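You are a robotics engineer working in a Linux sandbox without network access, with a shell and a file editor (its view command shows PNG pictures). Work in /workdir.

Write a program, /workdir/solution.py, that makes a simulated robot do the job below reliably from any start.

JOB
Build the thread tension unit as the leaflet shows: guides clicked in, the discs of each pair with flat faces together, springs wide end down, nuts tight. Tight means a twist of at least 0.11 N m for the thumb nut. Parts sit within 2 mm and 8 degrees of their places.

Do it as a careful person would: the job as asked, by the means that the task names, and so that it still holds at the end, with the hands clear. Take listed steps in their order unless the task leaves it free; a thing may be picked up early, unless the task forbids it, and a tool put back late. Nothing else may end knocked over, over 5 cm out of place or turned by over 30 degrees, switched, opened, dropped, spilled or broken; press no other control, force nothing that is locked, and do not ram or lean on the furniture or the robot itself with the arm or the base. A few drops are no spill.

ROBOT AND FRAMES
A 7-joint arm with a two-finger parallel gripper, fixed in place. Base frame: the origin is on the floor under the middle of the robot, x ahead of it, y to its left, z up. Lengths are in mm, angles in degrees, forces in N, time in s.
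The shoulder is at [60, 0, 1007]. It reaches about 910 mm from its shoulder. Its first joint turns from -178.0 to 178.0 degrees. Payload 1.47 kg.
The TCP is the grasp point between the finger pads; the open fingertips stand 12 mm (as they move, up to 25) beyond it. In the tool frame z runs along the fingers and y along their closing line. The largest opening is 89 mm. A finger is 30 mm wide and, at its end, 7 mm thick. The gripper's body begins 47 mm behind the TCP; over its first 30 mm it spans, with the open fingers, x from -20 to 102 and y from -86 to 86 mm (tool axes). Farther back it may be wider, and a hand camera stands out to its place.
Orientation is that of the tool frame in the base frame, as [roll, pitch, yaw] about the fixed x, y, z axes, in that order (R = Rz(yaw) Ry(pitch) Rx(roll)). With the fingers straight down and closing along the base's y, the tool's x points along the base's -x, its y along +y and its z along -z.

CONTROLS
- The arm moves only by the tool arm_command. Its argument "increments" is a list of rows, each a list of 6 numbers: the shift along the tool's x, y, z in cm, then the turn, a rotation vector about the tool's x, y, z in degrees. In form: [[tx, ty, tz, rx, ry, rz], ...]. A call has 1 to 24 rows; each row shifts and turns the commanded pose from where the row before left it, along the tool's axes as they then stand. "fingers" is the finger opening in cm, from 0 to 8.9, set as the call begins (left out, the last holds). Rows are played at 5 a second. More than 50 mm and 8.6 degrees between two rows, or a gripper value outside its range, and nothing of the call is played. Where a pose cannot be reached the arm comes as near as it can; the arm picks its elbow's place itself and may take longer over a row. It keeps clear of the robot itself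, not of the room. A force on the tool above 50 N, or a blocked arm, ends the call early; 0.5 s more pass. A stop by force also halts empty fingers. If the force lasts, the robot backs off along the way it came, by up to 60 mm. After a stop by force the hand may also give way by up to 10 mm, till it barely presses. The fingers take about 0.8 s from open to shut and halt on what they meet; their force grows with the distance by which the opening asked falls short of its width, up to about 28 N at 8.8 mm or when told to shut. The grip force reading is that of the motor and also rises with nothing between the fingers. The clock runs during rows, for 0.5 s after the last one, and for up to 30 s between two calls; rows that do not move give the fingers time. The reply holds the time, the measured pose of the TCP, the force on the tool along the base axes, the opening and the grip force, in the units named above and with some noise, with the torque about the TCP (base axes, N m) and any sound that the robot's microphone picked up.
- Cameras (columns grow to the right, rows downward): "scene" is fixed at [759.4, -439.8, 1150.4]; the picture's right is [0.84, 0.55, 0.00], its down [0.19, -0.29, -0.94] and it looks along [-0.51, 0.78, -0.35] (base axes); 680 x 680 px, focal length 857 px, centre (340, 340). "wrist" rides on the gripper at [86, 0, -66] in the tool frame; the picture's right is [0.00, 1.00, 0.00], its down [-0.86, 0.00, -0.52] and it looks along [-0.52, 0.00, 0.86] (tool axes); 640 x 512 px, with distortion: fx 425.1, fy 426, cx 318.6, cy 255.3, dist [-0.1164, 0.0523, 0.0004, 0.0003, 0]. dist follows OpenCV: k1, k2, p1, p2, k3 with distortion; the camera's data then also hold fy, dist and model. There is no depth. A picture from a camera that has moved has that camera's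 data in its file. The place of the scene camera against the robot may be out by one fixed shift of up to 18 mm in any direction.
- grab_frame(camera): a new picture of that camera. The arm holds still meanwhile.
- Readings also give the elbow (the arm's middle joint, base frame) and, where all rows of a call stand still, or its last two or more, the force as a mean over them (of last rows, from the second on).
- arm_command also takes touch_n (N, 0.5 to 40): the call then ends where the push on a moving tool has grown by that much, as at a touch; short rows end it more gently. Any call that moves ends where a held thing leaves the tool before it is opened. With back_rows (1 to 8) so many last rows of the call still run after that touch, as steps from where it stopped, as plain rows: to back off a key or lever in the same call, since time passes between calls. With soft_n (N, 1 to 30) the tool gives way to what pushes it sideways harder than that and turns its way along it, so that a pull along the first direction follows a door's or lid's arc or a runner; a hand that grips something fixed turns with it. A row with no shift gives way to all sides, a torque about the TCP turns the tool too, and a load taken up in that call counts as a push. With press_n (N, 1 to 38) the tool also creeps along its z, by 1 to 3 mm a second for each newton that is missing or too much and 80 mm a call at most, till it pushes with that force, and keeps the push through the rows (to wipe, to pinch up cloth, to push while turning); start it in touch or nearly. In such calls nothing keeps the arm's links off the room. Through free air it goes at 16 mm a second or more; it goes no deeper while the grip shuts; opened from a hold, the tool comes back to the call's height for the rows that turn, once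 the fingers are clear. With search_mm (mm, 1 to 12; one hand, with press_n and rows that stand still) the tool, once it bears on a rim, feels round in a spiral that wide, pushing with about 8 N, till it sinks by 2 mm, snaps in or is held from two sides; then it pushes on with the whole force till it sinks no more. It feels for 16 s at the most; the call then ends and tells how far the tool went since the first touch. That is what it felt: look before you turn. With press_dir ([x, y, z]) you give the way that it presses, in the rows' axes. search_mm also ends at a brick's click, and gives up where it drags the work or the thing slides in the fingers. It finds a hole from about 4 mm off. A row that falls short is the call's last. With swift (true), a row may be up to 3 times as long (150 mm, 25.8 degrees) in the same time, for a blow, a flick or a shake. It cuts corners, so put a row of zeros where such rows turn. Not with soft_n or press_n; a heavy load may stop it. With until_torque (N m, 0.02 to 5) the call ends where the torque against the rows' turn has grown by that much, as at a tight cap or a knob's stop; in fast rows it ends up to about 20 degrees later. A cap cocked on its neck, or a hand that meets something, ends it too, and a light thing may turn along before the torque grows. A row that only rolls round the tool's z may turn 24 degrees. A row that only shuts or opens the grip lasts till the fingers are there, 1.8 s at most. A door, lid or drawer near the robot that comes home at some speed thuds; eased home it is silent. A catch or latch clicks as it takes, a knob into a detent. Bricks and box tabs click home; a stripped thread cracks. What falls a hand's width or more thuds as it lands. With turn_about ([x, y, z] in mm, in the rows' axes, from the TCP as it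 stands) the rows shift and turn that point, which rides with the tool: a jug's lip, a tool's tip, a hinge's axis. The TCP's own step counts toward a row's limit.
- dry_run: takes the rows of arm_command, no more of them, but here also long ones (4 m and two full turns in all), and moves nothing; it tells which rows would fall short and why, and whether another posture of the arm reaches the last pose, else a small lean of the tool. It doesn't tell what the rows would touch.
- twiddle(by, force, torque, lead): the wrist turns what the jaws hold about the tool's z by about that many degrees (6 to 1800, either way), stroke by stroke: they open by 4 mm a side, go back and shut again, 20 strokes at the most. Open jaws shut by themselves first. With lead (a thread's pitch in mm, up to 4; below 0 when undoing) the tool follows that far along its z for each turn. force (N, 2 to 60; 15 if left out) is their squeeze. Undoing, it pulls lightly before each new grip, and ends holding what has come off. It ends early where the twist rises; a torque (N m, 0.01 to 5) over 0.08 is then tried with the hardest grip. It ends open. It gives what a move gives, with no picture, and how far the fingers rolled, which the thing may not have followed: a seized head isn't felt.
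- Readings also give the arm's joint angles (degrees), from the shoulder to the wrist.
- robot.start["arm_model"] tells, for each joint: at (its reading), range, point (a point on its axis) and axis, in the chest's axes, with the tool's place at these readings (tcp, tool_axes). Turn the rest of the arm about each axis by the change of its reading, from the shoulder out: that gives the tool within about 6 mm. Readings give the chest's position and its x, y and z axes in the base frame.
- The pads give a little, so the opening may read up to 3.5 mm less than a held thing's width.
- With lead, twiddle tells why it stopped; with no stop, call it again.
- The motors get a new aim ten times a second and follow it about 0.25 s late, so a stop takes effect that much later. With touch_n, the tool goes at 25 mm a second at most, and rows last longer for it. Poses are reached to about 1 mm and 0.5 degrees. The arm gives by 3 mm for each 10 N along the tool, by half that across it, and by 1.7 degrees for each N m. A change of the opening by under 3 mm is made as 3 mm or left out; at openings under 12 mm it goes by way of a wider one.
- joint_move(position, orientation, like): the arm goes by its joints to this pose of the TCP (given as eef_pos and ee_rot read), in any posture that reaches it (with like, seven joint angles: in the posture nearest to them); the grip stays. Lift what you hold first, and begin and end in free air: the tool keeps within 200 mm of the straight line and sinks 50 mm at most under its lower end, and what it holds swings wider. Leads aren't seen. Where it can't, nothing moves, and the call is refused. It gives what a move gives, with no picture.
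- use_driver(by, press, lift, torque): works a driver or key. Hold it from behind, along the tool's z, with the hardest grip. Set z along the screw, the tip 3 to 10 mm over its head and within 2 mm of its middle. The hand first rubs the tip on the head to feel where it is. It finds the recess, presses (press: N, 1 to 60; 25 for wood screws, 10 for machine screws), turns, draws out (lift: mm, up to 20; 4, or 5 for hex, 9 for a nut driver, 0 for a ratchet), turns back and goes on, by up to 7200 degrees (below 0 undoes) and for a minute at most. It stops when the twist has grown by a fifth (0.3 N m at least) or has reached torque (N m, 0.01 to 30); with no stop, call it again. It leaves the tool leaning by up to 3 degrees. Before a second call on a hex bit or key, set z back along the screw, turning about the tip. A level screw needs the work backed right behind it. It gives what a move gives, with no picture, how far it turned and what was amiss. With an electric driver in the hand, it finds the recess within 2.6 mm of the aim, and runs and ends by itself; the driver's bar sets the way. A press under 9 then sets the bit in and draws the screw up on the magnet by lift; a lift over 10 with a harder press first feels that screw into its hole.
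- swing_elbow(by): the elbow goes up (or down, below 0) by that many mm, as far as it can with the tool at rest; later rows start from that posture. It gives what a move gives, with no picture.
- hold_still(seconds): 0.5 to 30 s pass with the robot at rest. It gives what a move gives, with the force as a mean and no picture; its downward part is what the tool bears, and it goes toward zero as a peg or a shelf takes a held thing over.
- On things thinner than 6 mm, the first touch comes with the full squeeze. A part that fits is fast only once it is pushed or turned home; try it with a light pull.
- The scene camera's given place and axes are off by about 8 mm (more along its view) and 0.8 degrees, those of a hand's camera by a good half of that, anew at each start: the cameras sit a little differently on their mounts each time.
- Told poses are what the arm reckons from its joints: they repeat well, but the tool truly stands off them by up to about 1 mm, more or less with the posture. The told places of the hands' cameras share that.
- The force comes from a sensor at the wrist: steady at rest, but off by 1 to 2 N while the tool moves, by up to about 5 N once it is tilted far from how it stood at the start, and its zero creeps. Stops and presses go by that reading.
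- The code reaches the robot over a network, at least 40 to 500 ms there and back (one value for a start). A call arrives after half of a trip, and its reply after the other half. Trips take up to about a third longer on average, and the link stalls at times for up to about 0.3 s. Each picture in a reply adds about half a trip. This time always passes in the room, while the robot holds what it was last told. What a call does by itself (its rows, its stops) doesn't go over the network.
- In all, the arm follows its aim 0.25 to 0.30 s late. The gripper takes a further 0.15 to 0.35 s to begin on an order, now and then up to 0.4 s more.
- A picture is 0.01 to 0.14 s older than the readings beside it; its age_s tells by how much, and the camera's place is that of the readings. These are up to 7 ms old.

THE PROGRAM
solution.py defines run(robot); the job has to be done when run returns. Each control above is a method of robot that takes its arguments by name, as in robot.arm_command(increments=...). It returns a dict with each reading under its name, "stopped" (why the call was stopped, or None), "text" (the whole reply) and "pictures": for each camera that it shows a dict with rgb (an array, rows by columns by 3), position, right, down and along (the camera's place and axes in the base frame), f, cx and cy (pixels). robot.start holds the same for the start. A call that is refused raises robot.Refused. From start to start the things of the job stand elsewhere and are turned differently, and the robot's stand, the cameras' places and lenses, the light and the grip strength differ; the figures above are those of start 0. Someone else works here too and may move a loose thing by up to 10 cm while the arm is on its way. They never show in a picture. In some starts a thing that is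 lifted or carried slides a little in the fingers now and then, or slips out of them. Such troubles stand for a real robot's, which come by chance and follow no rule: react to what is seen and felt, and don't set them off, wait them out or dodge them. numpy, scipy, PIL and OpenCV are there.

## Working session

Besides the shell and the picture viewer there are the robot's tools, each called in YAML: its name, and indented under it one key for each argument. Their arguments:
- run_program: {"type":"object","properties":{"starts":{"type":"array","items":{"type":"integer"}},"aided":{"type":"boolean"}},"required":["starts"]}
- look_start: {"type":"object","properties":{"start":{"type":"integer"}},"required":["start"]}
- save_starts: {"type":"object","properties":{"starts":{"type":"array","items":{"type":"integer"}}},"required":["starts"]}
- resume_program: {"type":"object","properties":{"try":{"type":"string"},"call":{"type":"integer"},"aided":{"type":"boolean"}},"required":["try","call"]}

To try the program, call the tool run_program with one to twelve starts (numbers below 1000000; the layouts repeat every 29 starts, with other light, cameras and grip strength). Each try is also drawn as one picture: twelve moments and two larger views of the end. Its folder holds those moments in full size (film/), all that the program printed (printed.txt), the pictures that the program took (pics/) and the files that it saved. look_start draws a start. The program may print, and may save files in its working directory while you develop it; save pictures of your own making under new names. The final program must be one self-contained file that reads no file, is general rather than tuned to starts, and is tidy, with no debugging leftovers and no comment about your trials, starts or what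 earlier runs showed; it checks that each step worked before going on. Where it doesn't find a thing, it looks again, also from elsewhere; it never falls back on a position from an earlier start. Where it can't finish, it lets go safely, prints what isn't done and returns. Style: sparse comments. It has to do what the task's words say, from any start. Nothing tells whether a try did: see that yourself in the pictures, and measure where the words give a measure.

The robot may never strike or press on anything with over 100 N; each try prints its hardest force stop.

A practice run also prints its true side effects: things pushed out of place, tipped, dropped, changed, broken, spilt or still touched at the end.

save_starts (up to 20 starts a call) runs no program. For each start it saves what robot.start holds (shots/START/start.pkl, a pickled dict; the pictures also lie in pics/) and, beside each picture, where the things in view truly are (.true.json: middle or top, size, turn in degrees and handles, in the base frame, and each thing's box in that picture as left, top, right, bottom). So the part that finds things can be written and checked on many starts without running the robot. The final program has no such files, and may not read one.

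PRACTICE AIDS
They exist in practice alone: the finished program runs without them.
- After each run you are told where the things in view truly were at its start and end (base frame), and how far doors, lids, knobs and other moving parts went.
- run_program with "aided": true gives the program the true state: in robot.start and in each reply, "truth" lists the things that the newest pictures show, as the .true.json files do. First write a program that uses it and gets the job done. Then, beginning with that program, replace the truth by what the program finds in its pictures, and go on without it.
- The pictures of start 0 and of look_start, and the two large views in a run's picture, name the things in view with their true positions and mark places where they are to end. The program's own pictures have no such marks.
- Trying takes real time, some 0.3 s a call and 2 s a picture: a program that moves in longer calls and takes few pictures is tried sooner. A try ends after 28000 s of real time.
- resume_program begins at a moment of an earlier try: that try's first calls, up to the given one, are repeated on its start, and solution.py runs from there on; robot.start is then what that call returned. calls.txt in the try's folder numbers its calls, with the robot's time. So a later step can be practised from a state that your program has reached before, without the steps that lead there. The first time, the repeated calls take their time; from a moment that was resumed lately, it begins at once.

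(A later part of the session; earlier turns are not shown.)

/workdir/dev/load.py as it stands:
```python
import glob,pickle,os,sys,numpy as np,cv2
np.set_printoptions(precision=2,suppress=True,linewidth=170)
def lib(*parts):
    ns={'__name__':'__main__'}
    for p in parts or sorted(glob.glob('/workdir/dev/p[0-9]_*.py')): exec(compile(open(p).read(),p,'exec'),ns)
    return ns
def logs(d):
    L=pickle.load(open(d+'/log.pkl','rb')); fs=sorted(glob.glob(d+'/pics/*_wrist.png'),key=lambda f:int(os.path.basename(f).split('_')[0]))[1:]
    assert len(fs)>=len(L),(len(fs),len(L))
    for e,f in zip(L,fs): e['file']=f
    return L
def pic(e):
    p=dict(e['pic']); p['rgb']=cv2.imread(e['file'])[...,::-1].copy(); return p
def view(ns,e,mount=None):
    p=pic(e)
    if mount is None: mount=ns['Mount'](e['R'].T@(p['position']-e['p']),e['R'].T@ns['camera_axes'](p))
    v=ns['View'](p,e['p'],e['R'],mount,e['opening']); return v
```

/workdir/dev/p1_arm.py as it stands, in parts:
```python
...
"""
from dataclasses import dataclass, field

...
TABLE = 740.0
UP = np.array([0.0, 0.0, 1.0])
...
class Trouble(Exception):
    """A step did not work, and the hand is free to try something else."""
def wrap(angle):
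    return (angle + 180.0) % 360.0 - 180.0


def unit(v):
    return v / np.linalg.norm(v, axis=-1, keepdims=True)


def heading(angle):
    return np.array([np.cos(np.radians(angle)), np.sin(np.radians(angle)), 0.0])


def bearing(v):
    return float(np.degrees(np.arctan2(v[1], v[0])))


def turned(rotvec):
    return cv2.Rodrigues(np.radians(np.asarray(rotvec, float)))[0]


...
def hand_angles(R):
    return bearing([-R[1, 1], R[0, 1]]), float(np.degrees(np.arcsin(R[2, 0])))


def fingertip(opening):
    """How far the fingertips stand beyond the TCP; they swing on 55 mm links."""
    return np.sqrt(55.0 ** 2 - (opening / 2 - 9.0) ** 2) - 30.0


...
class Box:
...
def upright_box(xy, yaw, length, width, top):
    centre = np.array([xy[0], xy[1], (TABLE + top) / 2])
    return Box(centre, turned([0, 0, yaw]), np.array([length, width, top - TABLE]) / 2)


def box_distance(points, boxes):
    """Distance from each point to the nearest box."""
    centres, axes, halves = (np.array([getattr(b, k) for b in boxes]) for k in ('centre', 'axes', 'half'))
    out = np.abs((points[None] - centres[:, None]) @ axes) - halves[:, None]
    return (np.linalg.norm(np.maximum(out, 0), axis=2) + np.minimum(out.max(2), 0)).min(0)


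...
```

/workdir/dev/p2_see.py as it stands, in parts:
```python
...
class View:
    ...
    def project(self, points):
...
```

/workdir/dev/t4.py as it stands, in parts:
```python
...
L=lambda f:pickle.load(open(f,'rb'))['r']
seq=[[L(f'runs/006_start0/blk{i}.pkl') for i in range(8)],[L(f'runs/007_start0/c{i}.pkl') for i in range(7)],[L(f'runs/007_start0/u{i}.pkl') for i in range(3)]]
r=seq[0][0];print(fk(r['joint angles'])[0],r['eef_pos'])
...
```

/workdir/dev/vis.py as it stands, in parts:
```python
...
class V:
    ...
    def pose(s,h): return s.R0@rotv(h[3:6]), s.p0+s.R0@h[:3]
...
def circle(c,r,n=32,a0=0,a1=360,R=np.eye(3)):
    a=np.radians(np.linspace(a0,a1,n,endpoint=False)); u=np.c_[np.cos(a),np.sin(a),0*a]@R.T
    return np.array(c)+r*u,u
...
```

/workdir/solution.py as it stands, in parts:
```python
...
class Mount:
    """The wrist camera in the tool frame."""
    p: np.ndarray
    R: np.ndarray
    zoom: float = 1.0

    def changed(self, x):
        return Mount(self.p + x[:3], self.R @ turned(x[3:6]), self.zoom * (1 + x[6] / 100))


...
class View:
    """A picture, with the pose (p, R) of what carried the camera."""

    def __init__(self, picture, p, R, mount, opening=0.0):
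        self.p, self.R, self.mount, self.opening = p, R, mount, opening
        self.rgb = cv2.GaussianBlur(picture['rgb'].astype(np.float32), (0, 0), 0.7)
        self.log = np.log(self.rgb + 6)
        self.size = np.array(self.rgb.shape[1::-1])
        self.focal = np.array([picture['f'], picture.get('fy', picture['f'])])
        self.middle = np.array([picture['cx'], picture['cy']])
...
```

View /workdir/dev/m1.png

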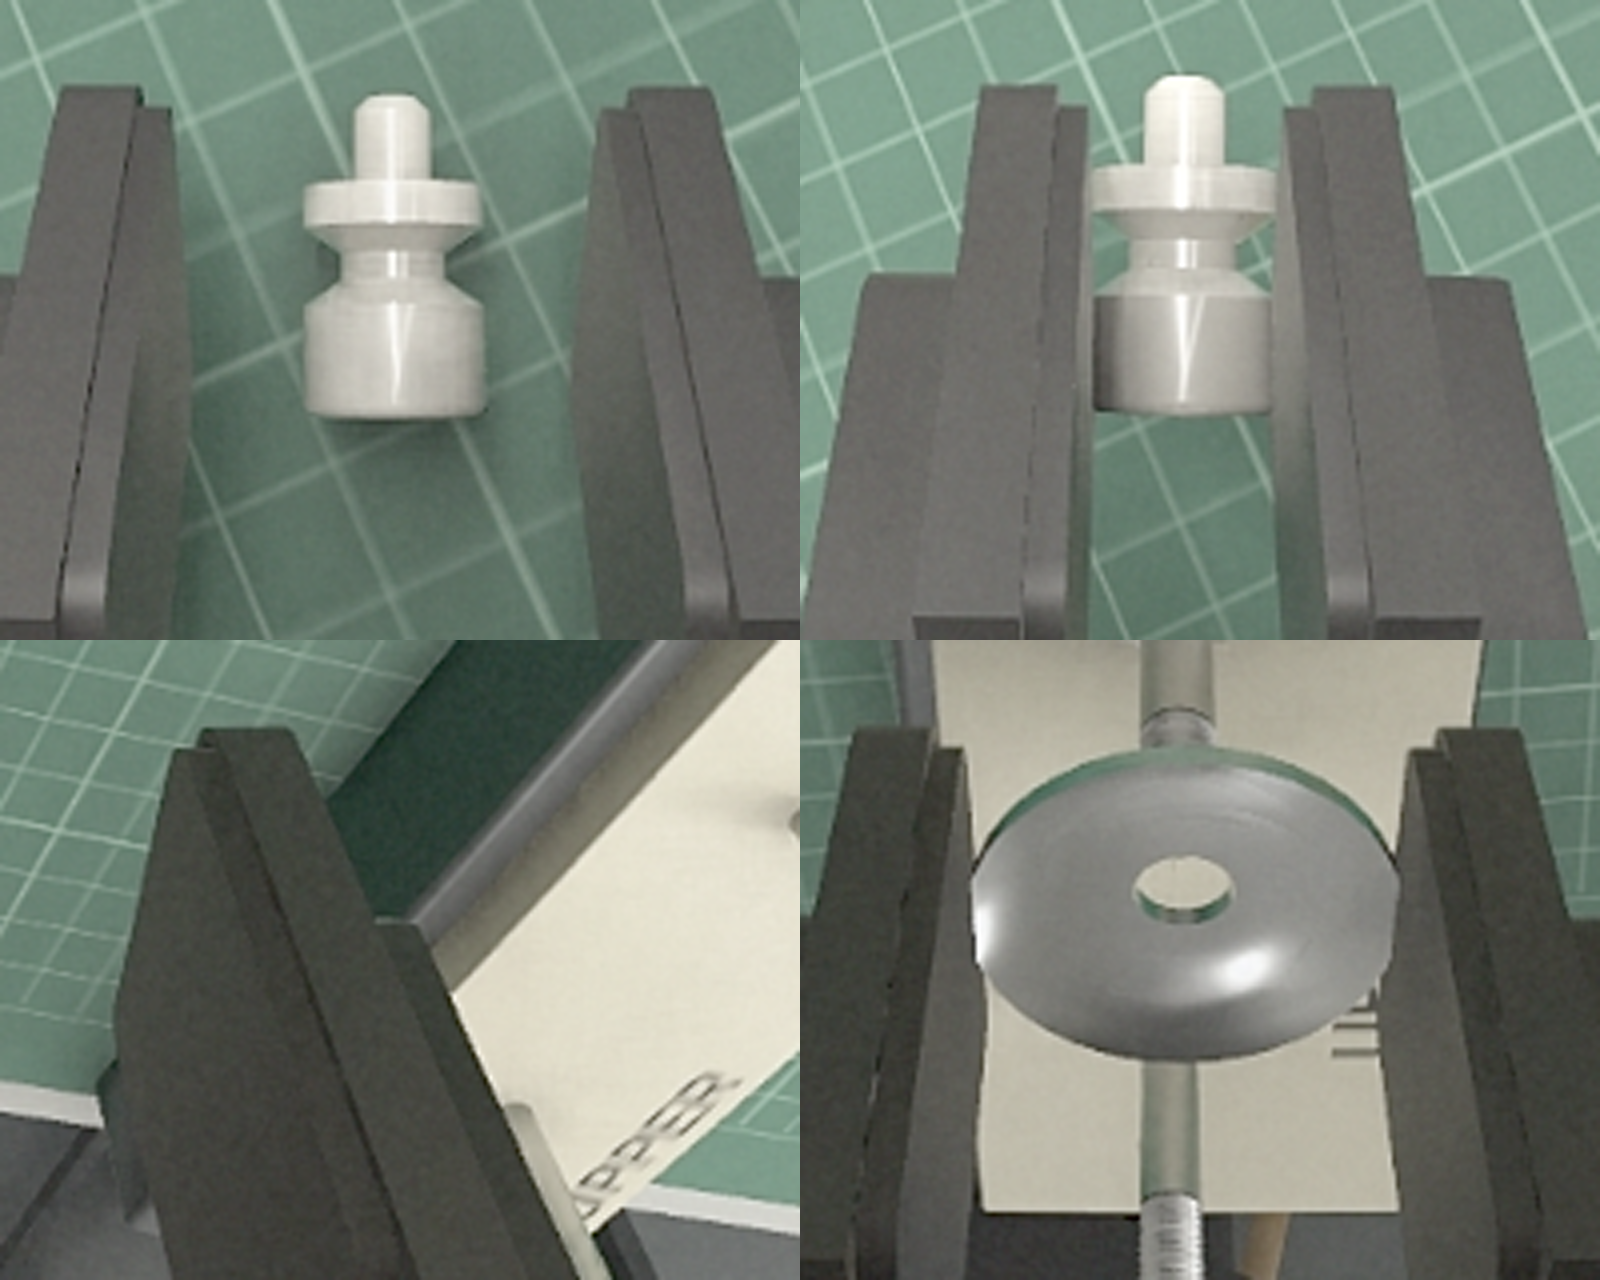

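```bash
cd /workdir && cat > dev/t6.py <<'E'
import sys; sys.path.insert(0,'dev')
from load import *
ns=lib(); out=[]
for s in (3,6,8,12,16,25):
    L=logs(f'runs/009_start{s}')
    for e in L[1:2]:
        v=view(ns,e); lg=v.log
        g=(lg[...,1]-lg[...,0]>0.25)&(lg[...,1]-lg[...,2]>0.02)
        mat=np.median(lg[g],0); print(s,'mat',np.exp(mat).round(),g.mean().round(2))
        T=e['truth']; T=T if isinstance(T,list) else T['things']
        row={}
        for t in T:
            c=np.array(t['centre']); n=t['name']; 
            pts={'tension block':[(n,c+[0,0,-5]+50*ns['heading'](t['yaw']))],'thread guide':[(n,c+[0,0,5])]}.get(n,[(n,np.r_[c[:2]+[6.,0],t['foot_top_z'][1]])])
            if n=='thumb nut': pts.append(('wood',np.r_[c[:2]+[20,20],751]))
            for k,p in pts:
                u=v.project(p).round().astype(int)
                if 0<u[0]<639 and 0<u[1]<360 or 150<u[0]<490 and 0<u[1]<511:
                    d=lg[u[1],u[0]]-mat; row.setdefault(k,[]).append(f'({d[1]:.1f} {d[0]-d[1]:.2f} {d[2]-d[1]:.2f})')
        print('   ',' | '.join(k.split()[0][:4]+k.split()[-1][:3]+''.join(x[:2]) for k,x in sorted(row.items())))
    for e in L[0:1]:
        v=view(ns,e); lg=v.log
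        g=(lg[...,1]-lg[...,0]>0.25)&(lg[...,1]-lg[...,2]>0.02); mat=np.median(lg[g],0); d=lg-mat
        out.append(np.clip(np.dstack([128+150*(d[...,2]-d[...,1]),128+100*d[...,1],150*(d[...,0]-d[...,1])]),0,255).astype(np.uint8))
    print('   ',sorted({t['name'] for e in L for t in (e['truth'] if isinstance(e['truth'],list) else e['truth']['things'])}))
E
python dev/t6.py
```

```text
3 mat [67. 93. 81.] 0.32
    brascol(0.1 0.50 -0.10) | conespr(-0.0 0.48 -0.09) | feltwas(0.1 0.49 -0.11) | stopwas(0.1 0.49 -0.10) | tensblo(0.6 0.36 0.05) | tensdis(0.3 0.35 0.11)(-0.3 0.48 -0.09) | thumnut(-0.0 0.45 -0.23) | woodwoo(0.1 0.52 -0.15)(0.6 0.48 -0.11)
    ['brass collar', 'cone spring', 'felt washer', 'stop washer', 'tension block', 'tension disc', 'thread guide', 'thumb nut']
6 mat [ 78. 107.  88.] 0.38
    brascol(0.0 0.59 -0.81)(-0.9 0.38 -0.04) | conespr(-0.0 0.40 0.08) | feltwas(-0.5 1.13 0.01) | tensblo(0.6 0.36 0.05) | tensdis(0.3 0.40 0.03)(0.9 0.31 0.20) | thumnut(0.6 0.40 -0.19)(0.8 0.38 -0.13) | woodwoo(0.1 0.53 -0.16)(0.4 0.45 -0.03)
    ['brass collar', 'cone spring', 'felt washer', 'stop washer', 'tension block', 'tension disc', 'thread guide', 'thumb nut']
8 mat [ 71. 107.  93.] 0.42
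    brascol(-0.1 0.55 -0.21)(0.3 0.50 -0.16) | conespr(0.0 0.42 0.02) | feltwas(-0.2 0.56 -0.11) | stopwas(-0.1 0.51 -0.13) | tensblo(0.6 0.38 0.05) | tensdis(0.4 0.35 0.12)(0.8 0.36 0.14) | thregui(0.3 0.36 0.09) | thumnut(0.7 0.41 -0.13) | woodwoo(0.5 0.49 -0.08)
    ['brass collar', 'cone spring', 'felt washer', 'stop washer', 'tension block', 'tension disc', 'thread guide', 'thumb nut']
12 mat [ 84. 114.  96.] 0.39
    brascol(-0.0 0.58 -0.61)(0.5 0.55 -0.73) | conespr(-0.7 0.31 0.10) | feltwas(-0.3 0.91 -0.05) | stopwas(-0.1 0.17 0.54) | tensblo(0.8 0.35 0.07) | tensdis(0.1 0.41 0.02)(0.8 0.32 0.15) | thregui(0.7 0.33 0.10) | thumnut(0.3 0.40 -0.23)(0.8 0.36 -0.11) | woodwoo(0.2 0.51 -0.18)(0.3 0.45 -0.10)
    ['brass collar', 'cone spring', 'felt washer', 'stop washer', 'tension block', 'tension disc', 'thread guide', 'thumb nut']
16 mat [ 72. 103.  84.] 0.47
    brascol(0.2 0.53 -0.16)(0.6 0.48 -0.10) | conespr(0.2 0.53 -0.13)(0.6 0.47 -0.06) | feltwas(0.2 0.54 -0.16)(0.6 0.49 -0.04) | stopwas(0.1 0.53 -0.14) | tensblo(0.8 0.36 0.07) | tensdis(-0.0 0.53 -0.11)(-0.1 0.52 -0.16) | thregui(-0.1 0.05 0.04) | thumnut(0.0 0.53 -0.15)(0.7 0.42 -0.14) | woodwoo(0.2 0.52 -0.16)(-0.0 0.04 -0.01)
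    ['brass collar', 'cone spring', 'felt washer', 'stop washer', 'tension block', 'tension disc', 'thread guide', 'thumb nut']
25 mat [ 79. 110.  91.] 0.39
    stopwas(0.1 0.41 0.15) | tensblo(0.7 0.36 0.05) | tensdis(-0.7 0.32 0.11)(0.5 0.34 0.15) | thregui(0.6 0.34 0.10) | thumnut(0.8 0.39 -0.12) | woodwoo(0.4 0.45 -0.03)
    ['brass collar', 'cone spring', 'felt washer', 'stop washer', 'tension block', 'tension disc', 'thread guide', 'thumb nut']
```

```bash
cd /workdir && cat > dev/p2_see.py <<'E'


# ---------------------------------------------------------------- pictures

@dataclass
class Mount:
    """The wrist camera in the tool frame."""
    p: np.ndarray
    R: np.ndarray
    zoom: float = 1.0

    def changed(self, x):
        return Mount(self.p + x[:3], self.R @ turned(x[3:6]), self.zoom * (1 + x[6] / 100))


def camera_axes(picture):
    return Rotation.from_matrix(np.c_[picture['right'], picture['down'], picture['along']]).as_matrix()


def ramp(value, low, high):
    return np.clip((value - low) / (high - low), 0, 1)


def sample(image, pixels, outside=0.0):
    pixels = np.asarray(pixels, np.float32)
    grid = pixels if pixels.ndim == 3 else pixels.reshape(1, -1, 2)
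    values = cv2.remap(image, grid[..., 0], grid[..., 1], cv2.INTER_LINEAR, borderValue=(outside,) * 3)
    return values if pixels.ndim == 3 else values[0]


class View:
    """A picture, with the pose (p, R) of what carried the camera."""

    def __init__(self, picture, p, R, mount, opening=None):
        self.p, self.R, self.mount, self.opening = p, R, mount, opening
        self.rgb = cv2.GaussianBlur(picture['rgb'].astype(np.float32), (0, 0), 0.7)
        self.focal = np.array([picture['f'], picture.get('fy', picture['f'])])
        self.middle = np.array([picture['cx'], picture['cy']])
        self.lens = np.array(picture.get('dist', np.zeros(5)), float)

    @property
    def eye(self):
        return self.p + self.R @ self.mount.p

    def to_tool(self, points):
        return (points - self.p) @ self.R

    def to_base(self, points):
        return points @ self.R.T + self.p

    def project(self, points):
        q = (self.to_tool(points) - self.mount.p) @ self.mount.R
        x, y = np.moveaxis(np.clip(q[..., :2] / np.maximum(q[..., 2:], 1e-3), -1.5, 1.5), -1, 0)
        k1, k2, p1, p2 = self.lens[:4]
        r = x * x + y * y
        gain = 1 + k1 * r + k2 * r * r
        bent = np.stack([x * gain + 2 * p1 * x * y + p2 * (r + 2 * x * x),
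                         y * gain + 2 * p2 * x * y + p1 * (r + 2 * y * y)], -1)
        return bent * self.focal * self.mount.zoom + self.middle

    def clear(self, margin=3):
        """1 where the picture shows the room, 0 on the fingers and at its rim."""
        mask = np.zeros(self.rgb.shape[:2], np.float32)
        mask[3:-3, 3:-3] = 1
        if self.opening is not None:
            y, z = self.opening / 2, fingertip(self.opening)
            for side in (1, -1):
                for inner, outer, back in ((0, 7, 0), (0, 15, 19), (2, 34, 36)):
                    corners = [(x, side * (y + out), z - up)
                               for x in (-15.5, 15.5) for out in (inner, outer) for up in (back, back + 35)]
                    hull = cv2.convexHull(self.project(self.to_base(np.array(corners))).round().astype(np.int32))
                    cv2.fillConvexPoly(mask, hull, 0)
                    cv2.polylines(mask, [hull], True, 0, max(1, 2 * margin))
        return mask

    @cached_property
    def tone(self):
        """Log brightness, red against green and blue against green, all measured against the green mat."""
        red, green, blue = np.moveaxis(np.log(self.rgb + 6), 2, 0)
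        tone = np.dstack([green, red - green, blue - green])
        mat = (tone[..., 1] < -0.2) & (tone[..., 2] < 0.05) & (tone[..., 1] < tone[..., 2]) & (green > 3.6)
        level = np.median(tone[mat], 0) if mat.sum() > 3000 else (4.6, *MAT_TINT)
        return tone - np.float32(level) + np.float32([0, *MAT_TINT])

    @cached_property
    def grain(self):
        """Strength and doubled direction of the edges, as a complex image."""
        root = np.sqrt(self.rgb + 6)
        gx, gy = (cv2.Sobel(root, -1, *order, scale=1 / 8) for order in ((1, 0), (0, 1)))
        doubled = ((gx + 1j * gy) ** 2).sum(2)
        doubled = doubled / (np.abs(doubled) + 0.15)
        pair = cv2.GaussianBlur(np.dstack([doubled.real, doubled.imag]).astype(np.float32), (0, 0), 1.0)
        return pair[..., 0] + 1j * pair[..., 1]

    def trace(self, edges, origin, axes):
        """Pixels and picture normals of edges (point, direction) that are given in a thing's own frame."""
        points = edges[:, :3] @ axes.T + origin
        pixels = self.project(points)
        along = self.project(points + 0.1 * edges[:, 3:] @ axes.T) - pixels + 1e-9
        return pixels, unit(along[:, ::-1] * [1, -1])

    def best_shift(self, pixels, normals, reach, clear):
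        """The shift of an outline that lays it best on the picture's edges, and its score."""
        pad = reach + 1
        grain = np.pad(self.grain * clear, pad)
        total = np.zeros((2 * reach + 1,) * 2)
        height, width = clear.shape
        for (u, v), (a, b) in zip(pixels.round().astype(int), normals):
            if 0 <= u < width and 0 <= v < height:
                total += (grain[v + 1:v + 2 * pad, u + 1:u + 2 * pad] * (a - 1j * b) ** 2).real
        row, column = np.unravel_index(total.argmax(), total.shape)
        return np.array([column, row]) - reach, total.max()

    def nearby_edges(self, pixels, normals, reach):
        """The sharpest step of colour along each normal, and whether there is one."""
        offsets = np.arange(-reach - 1, reach + 1.01, 0.5)
        profile = sample(self.rgb, pixels[:, None] + normals[:, None] * offsets[:, None])
        steps = np.linalg.norm(profile[:, 2:] - profile[:, :-2], axis=2)
        before, here, after = steps[:, :-2], steps[:, 1:-1], steps[:, 2:]
        offsets = offsets[2:-2]
        worth = here * (here >= before) * (here >= after) / (1 + 2 * (offsets / reach) ** 2)
        k, i = np.arange(len(pixels)), worth.argmax(1)
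        before, here, after = before[k, i], here[k, i], after[k, i]
        offset = offsets[i] + 0.25 * (before - after) / np.minimum(before - 2 * here + after, -1e-6)
        return pixels + normals * np.clip(offset, -reach - 1, reach + 1)[:, None], worth[k, i] > 4


# ---------------------------------------------------------------- outlines

def straight_edge(a, b, spacing=4.0):
    a, b = np.array(a, float), np.array(b, float)
    n = max(1, int(np.linalg.norm(b - a) / spacing))
    return np.c_[a + (b - a) * (np.arange(n)[:, None] + 0.5) / n, np.tile(unit(b - a), (n, 1))]


def oblong_edges(x0, x1, y0, y1, z, corner=3.0, spacing=4.0):
    return np.vstack([straight_edge((x0 + corner, y, z), (x1 - corner, y, z), spacing) for y in (y0, y1)] +
                     [straight_edge((x, y0 + corner, z), (x, y1 - corner, z), spacing / 2) for x in (x0, x1)])


def round_edge(centre, radius, n=None):
    n = n or int(10 + 2 * radius)
    angle = 2 * np.pi * np.arange(n) / n
    c, s, o = np.cos(angle), np.sin(angle), np.zeros(n)
    return np.c_[np.array(centre) + radius * np.c_[c, s, o], -s, c, o]


def turned_edges(profile, eye, bore=0.0):
    """The edges that the eye sees of a turned part, given by (z, radius) from its foot up."""
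    z, r = np.array(profile, float).T
    edges = [round_edge((0, 0, height), radius) for height, radius in profile]
    if bore:
        edges.append(round_edge((0, 0, z[-1] if eye[2] > z[-1] else z[0]), bore))
    for k in np.flatnonzero(np.diff(z) > 1):
        slope = (r[k + 1] - r[k]) / (z[k + 1] - z[k])
        cosine = (r[k] + slope * (eye[2] - z[k])) / max(np.hypot(*eye[:2]), 1e-6)
        if abs(cosine) < 1:
            for side in (1, -1):
                out = heading(bearing(eye) + side * np.degrees(np.arccos(cosine)))
                edges.append(straight_edge(r[k] * out + z[k] * UP, r[k + 1] * out + z[k + 1] * UP, 0.9))
    edges = np.vstack(edges)
    rays = edges[:, None, :3] + unit(eye - edges[:, None, :3]) * np.arange(0.6, 30, 0.6)[:, None]
    within = np.interp(rays[..., 2], z + 1e-6 * np.arange(len(z)), r, left=0, right=0) - 0.1
    return edges[~(np.linalg.norm(rays[..., :2], axis=2) < within).any(1)]


@dataclass
class Fit:
    x: np.ndarray
    support: float
    count: int


def fit_outline(views, shape, pose, guesses, search, spread=None, stage=None):
    """Lays a thing's edges on the pictures.

    shape(eye) gives the edges in the thing's frame and pose(x, view) that frame. The fit starts from the best of
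    the guesses, looking `search` pixels round it, and x is held to that guess within `spread`. stage(x) is called
    before x is used. The support is the share of the outline in view that was found.
    """
    def outline(view, x):
        origin, axes = pose(x, view)
        edges = shape((view.eye - origin) @ axes)
        return (edges, *view.trace(edges, origin, axes))

    def residuals(x):
        if stage:
            stage(x)
        out = []
        for view, (points, found, normals) in zip(views, matches):
            origin, axes = pose(x, view)
            out.append(((view.project(points @ axes.T + origin) - found) * normals).sum(1))
        return np.concatenate(out)

    masks = [view.clear() for view in views]
    trials = [[view.best_shift(*outline(view, np.array(guess, float))[1:], search, mask)
               for view, mask in zip(views, masks)] for guess in guesses]
    best = int(np.argmax([sum(score for _, score in trial) for trial in trials]))
    x = first = np.array(guesses[best], float)
    shifts = [shift for shift, _ in trials[best]]
    spread = np.full(len(x), 50.0) if spread is None else np.array(spread, float)
    for reach in (5.0, 3.5, 2.5, 2.0):
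        matches, count = [], 0
        for view, shift in zip(views, shifts):
            edges, pixels, normals = outline(view, x)
            found, ok = view.nearby_edges(pixels + shift, normals, reach)
            shown = sample(view.clear(), pixels + shift) > 0.99
            ok &= shown
            count += int(shown.sum())
            matches.append((edges[ok, :3], found[ok], normals[ok]))
        if sum(len(points) for points, _, _ in matches) < 4 * len(x):
            return Fit(x, 0.0, count)
        if np.any(shifts):
            x = least_squares(lambda x: np.r_[residuals(x), (x - first) / spread], x, loss='soft_l1').x
        x = least_squares(lambda x: np.r_[residuals(x), 0.3 * (x - first) / spread], x,
                          loss='cauchy', f_scale=reach / 5).x
        misses = np.abs(residuals(x))
        shifts = [np.zeros(2)] * len(views)
    return Fit(x, float((misses < 1).sum() / count), count)
E
sed -i 's/^from dataclasses import dataclass, field$/from dataclasses import dataclass, field\nfrom functools import cached_property/; s/^STILL = .*/MAT_TINT = (-0.34, -0.11)/' dev/p1_arm.py
cat > dev/p3_survey.py <<'E'


# ---------------------------------------------------------------- the bench from above

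def greenness(tone):
    return ramp(-tone[..., 1], 0.12, 0.22) * ramp(tone[..., 2] - tone[..., 1], 0.0, 0.08) * ramp(-tone[..., 2], -0.12, -0.04)


def woodiness(tone):
    return ramp(tone[..., 1] - tone[..., 2], 0.14, 0.24) * ramp(tone[..., 1], 0.02, 0.08)


def paleness(tone):
    tint = np.hypot(tone[..., 1], tone[..., 2] + 0.03)
    return ramp(-tint, -0.2, -0.1) * ramp(tone[..., 0], -0.2, 0.2)


class Plan:
    """A square map, on which pictures are laid as if they showed one level plane."""

    def __init__(self, centre, half, cell):
        self.centre, self.cell = np.array([centre[0], centre[1], 0.0]), cell
        self.steps = np.arange(-int(half / cell), int(half / cell) + 1) * cell
        self.points = self.centre + np.dstack([*np.meshgrid(self.steps, self.steps), np.zeros((len(self.steps),) * 2)])

    def index(self, points):
        return (np.asarray(points)[..., :2] - self.centre[:2] - self.steps[0]) / self.cell

    def lay(self, views, z, margin=3):
        """The tone of each cell, from the view that looks most squarely at it, and whether any saw it."""
        points = self.points + z * UP
        tone, best = np.zeros(points.shape, np.float32), np.zeros(points.shape[:2])
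        for view in views:
            pixels = view.project(points)
            worth = (sample(view.clear(margin), pixels) > 0.99) / np.linalg.norm(points - view.eye, axis=2)
            blur = 0.4 * self.cell * view.focal[0] / (view.eye[2] - z)
            tone[worth > best] = sample(cv2.GaussianBlur(view.tone, (0, 0), blur), pixels)[worth > best]
            best = np.maximum(best, worth)
        return tone, best > 0

    def match(self, image, fields, angles, allowed):
        """Best place and angle of a pattern of fields (x, y, length, width, weight), and its score."""
        size, best = image.shape[::-1], (-np.inf, None, None)
        for angle in angles:
            turn = cv2.getRotationMatrix2D(tuple(self.index(self.centre)), float(angle), 1.0)
            upright = cv2.warpAffine(image.astype(np.float32), turn, size)
            score = 0
            for x, y, length, width, weight in fields:
                mean = cv2.blur(upright, tuple(2 * int(side / self.cell / 2) + 1 for side in (length, width)))
                score = score + weight * np.roll(mean, (-round(y / self.cell), -round(x / self.cell)), (0, 1))
            score[cv2.warpAffine(allowed.astype(np.uint8), turn, size) == 0] = -9
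            row, column = np.unravel_index(score.argmax(), score.shape)
            if score[row, column] > best[0]:
                place = self.centre + turned([0, 0, angle]) @ [self.steps[column], self.steps[row], 0]
                best = (float(score[row, column]), place, float(angle))
        return best

    def match_oblong(self, image, length, width, allowed):
        inner, outer = length * width, (length + 30) * (width + 30)
        fields = [(0, 0, length, width, outer / (outer - inner)),
                  (0, 0, length + 30, width + 30, -outer / (outer - inner))]
        angle = self.match(image, fields, np.arange(0, 180, 6), allowed)[2]
        return self.match(image, fields, angle + np.arange(-4, 4.1), allowed)

    def near(self, boxes, distance, z=TABLE + 5):
        if not boxes:
            return np.zeros(self.points.shape[:2], bool)
        return box_distance(self.points.reshape(-1, 3) + z * UP, boxes).reshape(self.points.shape[:2]) < distance


def find_mat(plan, tone, seen, shoulder):
    """The mat as a flat box whose x points away from the robot."""
    green = cv2.morphologyEx(((greenness(tone) > 0.5) & seen).astype(np.uint8), cv2.MORPH_OPEN, np.ones((3, 3)))
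    count, labels, stats, _ = cv2.connectedComponentsWithStats(green)
    large = [k for k in range(1, count) if stats[k, cv2.CC_STAT_AREA] * plan.cell ** 2 > 3000]
    if not large:
        raise Trouble('the mat is not in sight')
    centre, (a, b), angle = cv2.minAreaRect(plan.points[np.isin(labels, large)][:, :2].astype(np.float32))
    away = bearing(np.r_[centre, 0] - shoulder)
    yaw, depth, width = min(((angle + 90 * k, *((b, a) if k % 2 else (a, b))) for k in range(4)),
                            key=lambda option: abs(wrap(option[0] - away)))
    hidden = max(0.0, 480 - depth)
    return upright_box(np.r_[centre, 0] + heading(yaw) * hidden / 2, yaw, depth + hidden, width, TABLE + 1)


def find_leaflet(plan, tone, seen, mat):
    """The leaning board and the stand behind it."""
    green = greenness(tone) * seen
    image = ramp(-np.hypot(tone[..., 1], tone[..., 2] + 0.05), -0.22, -0.12) * seen - green
    fields = [(13, 0, 22, 410, 1.0), (-13, 0, 22, 420, -1.0), (3, 235, 26, 26, -0.2), (3, -235, 26, 26, -0.2)]
    allowed = plan.near([mat], 10) & ((plan.points - mat.centre) @ mat.axes[:, 0] > -120)
    yaw = plan.match(image, fields, bearing(mat.axes[:, 0]) + np.arange(-45, 46, 3), allowed)[2]
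    score, foot, yaw = plan.match(image, fields, yaw + np.arange(-2, 2.1), allowed)
    if score < 1.0:
        raise Trouble('the leaflet is not in sight')
    axes = turned([0, 0, yaw]) @ turned([0, 18, 0])
    board = Box(foot + TABLE * UP + axes @ [10, 0, 155], axes, np.array([12, 218, 162.0]))
    return [board, upright_box(foot + 110 * heading(yaw), yaw, 200, 436, TABLE + 30),
            upright_box(foot + 160 * heading(yaw), yaw, 130, 436, TABLE + 300)]


def find_surroundings(plan, tone, seen, mat):
    """Beyond each side of the mat stands either a wall or another bench with low things on it."""
    yaw, (depth, width, _) = bearing(mat.axes[:, 0]), 2 * mat.half
    boxes = [upright_box(mat.centre + mat.axes @ [depth / 2 + 270, 0, 0], yaw, 400, 3000, 2500)]
    for side in (1, -1):
        strip = upright_box(mat.centre + mat.axes @ [0, side * (width / 2 + 50), 0], yaw, depth, 50, TABLE + 10)
        cells = plan.near([strip], 1) & seen
        if cells.any() and np.mean(tone[cells][:, 2] > 0.15) > 0.4:
            boxes.append(upright_box(mat.centre + mat.axes @ [0, side * (width / 2 + 245), 0], yaw, depth, 400, 785))
            boxes.append(upright_box(mat.centre + mat.axes @ [0, side * (width / 2 + 345), 0], yaw, depth, 400, 850))
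            boxes.append(upright_box(mat.centre + mat.axes @ [depth / 4, side * (width / 2 + 330), 0], yaw,
                                     depth / 2, 400, 1040))
        else:
            boxes.append(upright_box(mat.centre + mat.axes @ [0, side * (width / 2 + 270), 0], yaw, 3000, 400, 2500))
    return boxes
E
cat > dev/t7.py <<'E'
import sys,time; sys.path.insert(0,'dev')
from load import *
ns=lib(); globals().update(ns); ims=[]
for s in (3,6,8,12,16,25):
    t0=time.time()
    L=logs(f'runs/009_start{s}'); V=[view(ns,e) for e in L]; sh=np.array([60,0,1007.])
    plan=Plan(V[1].p,600,3.0); tone,seen=plan.lay(V,TABLE,30)
    mat=find_mat(plan,tone,seen,sh); leaf=find_leaflet(plan,tone,seen,mat); sur=find_surroundings(plan,tone,seen,mat)
    allowed=plan.near([mat],10)&~plan.near(leaf[:2],20)
    t2,s2=plan.lay(V,775,30); b=plan.match_oblong(paleness(t2)*s2,164,55,allowed)
    t3,s3=plan.lay(V,751,30); w=woodiness(t3)*s3; tr=[]
    for k in range(3):
        r=plan.match_oblong(w,215,116,allowed); tr.append(r); allowed&=~plan.near([upright_box(r[1],r[2],215,116,776)],40)
    T={(t['name'],tuple(t['centre'])):t for e in L for t in (e['truth'] if isinstance(e['truth'],list) else e['truth']['things'])}
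    print(s,'mat',mat.half[:2]*2,round(bearing(mat.axes[:,0])),'block',round(b[0],2),b[1],b[2],[(t['centre'],t['yaw']) for t in T.values() if 'block' in t['name']],'trays',[round(r[0],2) for r in tr],len(sur),round(time.time()-t0,1))
    im=np.clip(np.exp(np.dstack([tone[...,0]+tone[...,2],tone[...,0],tone[...,0]+tone[...,1]]))*110*seen[...,None],0,255).astype(np.uint8).copy()
    for bx in [mat,*leaf,*sur,upright_box(b[1],b[2],164,55,775)]+[upright_box(r[1],r[2],215,116,776) for r in tr[:2]]:
        c=np.array([bx.centre+bx.axes@(bx.half*[i,j,-1]) for i,j in ((1,1),(1,-1),(-1,-1),(-1,1))])
        cv2.polylines(im,[plan.index(c).round().astype(np.int32)],True,(0,0,255))
    ims.append(im[::-1])
cv2.imwrite('dev/m1.png',np.r_[np.concatenate(ims[:3],1),np.concatenate(ims[3:],1)])
E
python dev/t7.py
```

```text
3 mat [483.77 748.96] 46 block 0.9 [360.53 267.54   0.  ] 86.0 [([365.0, 261.0, 780.0], 86.0)] trays [0.84, 0.84, 0.31] 5 1.1
6 mat [480. 735.] 0 block 0.92 [478.92   7.71   0.  ] 11.0 [([476.0, 6.0, 780.0], -169.0)] trays [0.81, 0.79, 0.16] 5 0.9
8 mat [486. 732.] 0 block 0.87 [431.5   32.89   0.  ] 64.0 [([437.0, 33.0, 780.0], 64.0)] trays [0.86, 0.82, 0.25] 5 1.5
12 mat [480.  736.1] 45 block 0.9 [386.71 390.2    0.  ] 127.0 [([386.0, 392.0, 780.0], -53.0)] trays [0.84, 0.8, 0.17] 5 1.0
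16 mat [484.99 746.11] 45 block 0.87 [426.98 416.51   0.  ] 82.0 [([436.0, 414.0, 780.0], -98.0)] trays [0.87, 0.84, 0.16] 5 0.9
25 mat [480.19 741.8 ] -45 block 0.9 [ 299.23 -351.42    0.  ] 121.0 [([296.0, -352.0, 780.0], 121.0)] trays [0.83, 0.82, 0.18] 5 0.9
```

View /workdir/dev/m1.png

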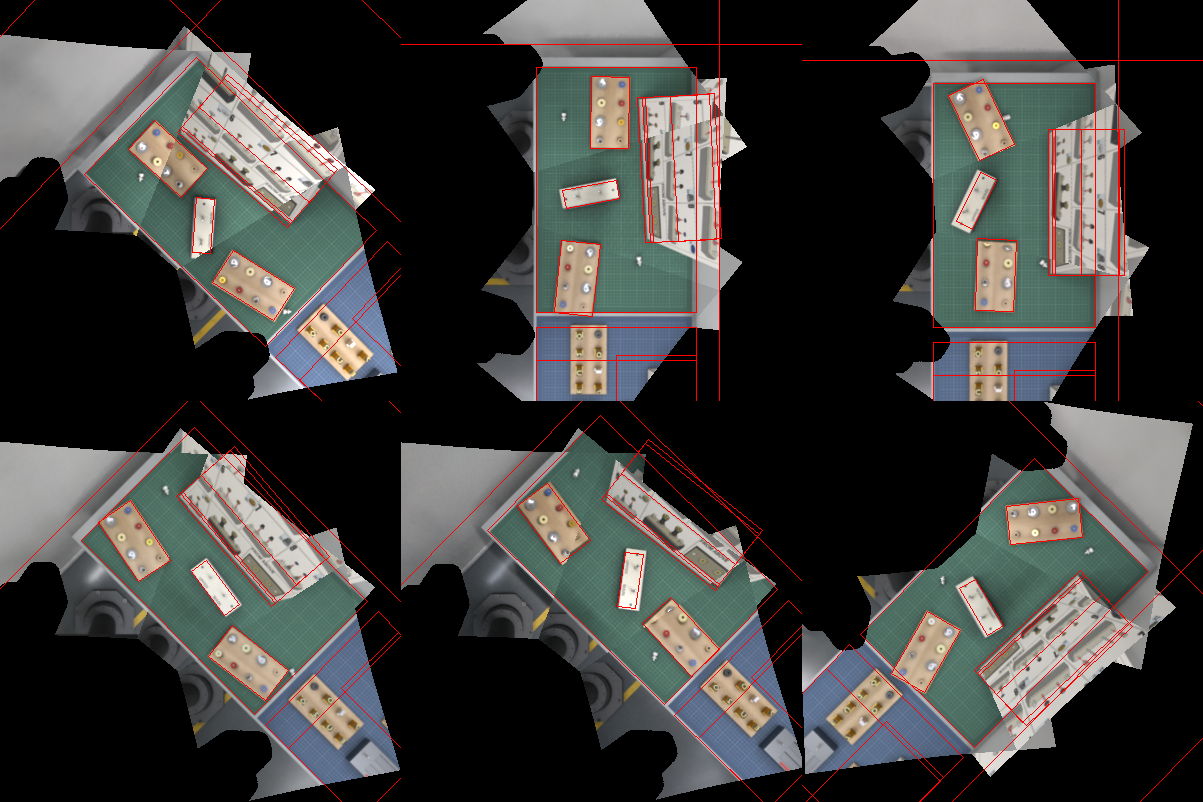

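```bash
cd /workdir && cat >> dev/load.py <<'E'
def old(ns,f,mount=None):
    d=pickle.load(open(f,'rb')); p=d['pic']; r=d['r']
    P=np.array(r['eef_pos']); R=ns['Rotation'].from_euler('xyz',r['ee_rot'],degrees=True).as_matrix()
    if mount is None: mount=ns['Mount'](R.T@(p['position']-P),R.T@ns['camera_axes'](p))
    return ns['View'](p,P,R,mount,r['gripper_width'])
def things(e):
    T=e['truth']; return T if isinstance(T,list) else (T or {}).get('things',[])
def draw(v,sets,s=2,box=None,g=0.75):
    im=((np.clip(v.rgb[...,::-1],0,255)/255)**g*255).astype(np.uint8); im=cv2.resize(im,None,fx=s,fy=s,interpolation=cv2.INTER_CUBIC)
    for P in sets:
        for u in v.project(P): cv2.circle(im,tuple((((u+.5)*s-.5)*16).astype(int)),14,(255,0,255),-1,cv2.LINE_AA,4)
    if box is not None:
        x,y,w,h=[int(k*s) for k in box]; im=cv2.copyMakeBorder(im,h,h,w,w,0)[y+h:y+2*h,x+w:x+2*w]
    return im
def sheet(ims,cols,out='/workdir/dev/m1.png'):
    ims=list(ims)+[np.zeros_like(ims[0])]*(-len(ims)%cols)
    cv2.imwrite(out,np.concatenate([np.concatenate(ims[i:i+cols],1) for i in range(0,len(ims),cols)],0))
E
cat > dev/t8.py <<'E'
import sys,time; sys.path.insert(0,'dev')
from load import *
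ns=lib(); globals().update(ns)
fs=[f'runs/007_start0/c{i}.pkl' for i in range(7)]
V=[old(ns,f) for f in fs]; m0=V[0].mount
for v in V: print(v.p,np.round(hand_angles(v.R)),v.opening); v.mount=m0
def shape(eye,y0=-31,y1=24,L=82):
    E=[oblong_edges(-L,L,y0,y1,0)]+[round_edge((s*68,0,0),3.4,20) for s in (1,-1)]
    for s in (1,-1):
        c=np.array([s*31,0,0.]); e=turned_edges([(4,3),(44,3),(45,2)],eye-c); e=e[(e[:,5]>.5)|(e[:,2]>44.5)]
        e=np.r_[e[e[:,5]>.5][::4],e[e[:,5]<.5]]; e[:,:3]+=c; E.append(e)
    return np.vstack(E)
def stage(x):
    for v in V: v.mount=m0.changed(x[4:])
pose=lambda x,v:(x[:3],turned([0,0,x[3]]))
t0=time.time()
f=fit_outline(V,shape,pose,[[353,207,775,41]+[0]*7,[353,207,775,221]+[0]*7],40,[20,20,.3,5,10,10,10,1,1,1,1],stage)
print(f,time.time()-t0); stage(f.x); m=V[0].mount; pickle.dump((m.p,m.R,m.zoom),open('dev/mount0.pkl','wb'))
o,A=pose(f.x,None)
# per-feature residuals
for v in V:
    E=shape((v.eye-o)@A); px,n=v.trace(E,o,A); fd,ok=v.nearby_edges(px,n,2.5); ok&=sample(v.clear(),px)>.99
    d=((fd-px)*n).sum(1); out=[]
    for name,sel,dirn in (('y0',E[:,1]==-31,(0,-1,0)),('y1',E[:,1]==24,(0,1,0)),('x+',E[:,0]==82,(1,0,0)),('x-',E[:,0]==-82,(-1,0,0))):
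        k=sel&ok; g=((v.project((E[:,:3]+dirn)@A.T+o)-px)*n).sum(1)
        out.append(f'{name} {np.median((d/g)[k]):.2f}' if k.sum()>2 else f'{name} -')
    g=fit_outline([v],shape,lambda x,_:(np.r_[x[:2],o[2]],turned([0,0,x[2]])),[[o[0]+2,o[1]-1,f.x[3]+.5]],12)
    print(out,g.x-f.x[[0,1,3]],round(g.support,2),g.count)
sheet([draw(v,[shape((v.eye-o)@A)[:,:3]@A.T+o],1.3) for v in V[:6:2]+V[5:6]],2)
E
python dev/t8.py
```

```text
[349.1 208.8 860.5] [39. 20.] 88.9
[349.  208.9 870.9] [ 39. -20.] 88.9
[348.8 209.2 870.8] [100. -20.] 88.9
[349.1 209.3 860.2] [100.  20.] 88.9
[349.2 209.  930.2] [39.  0.] 88.9
[348.8 209.3 859.8] [-30.  20.] 88.9
[348.6 209.2 869.9] [-30. -20.] 88.9
Fit(x=array([349.23, 210.47, 775.49,  39.42,   3.32,  -2.37,   4.01,  -0.1 ,   0.07,  -0.24,   0.6 ]), support=0.9078455790784558, count=1606) 1.0404651165008545
['y0 0.03', 'y1 -0.03', 'x+ 0.50', 'x- -0.05'] [ 0.14  0.14 -0.03] 0.97 238
['y0 0.06', 'y1 -0.17', 'x+ -', 'x- 0.19'] [ 0.5   0.28 -0.06] 0.88 184
['y0 -0.07', 'y1 -0.12', 'x+ -0.02', 'x- 0.38'] [-0.09 -0.1   0.02] 0.9 238
['y0 -0.10', 'y1 -0.05', 'x+ 0.13', 'x- -0.01'] [-0.01  0.06 -0.06] 0.98 232
['y0 0.03', 'y1 -0.19', 'x+ -0.24', 'x- -0.24'] [-0.06 -0.06 -0.  ] 0.98 238
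['y0 -0.23', 'y1 0.08', 'x+ 0.01', 'x- 0.02'] [-0.12  0.12  0.05] 0.95 238
['y0 0.10', 'y1 -0.08', 'x+ 0.05', 'x- -0.05'] [ 0.07 -0.04  0.14] 0.87 238
```

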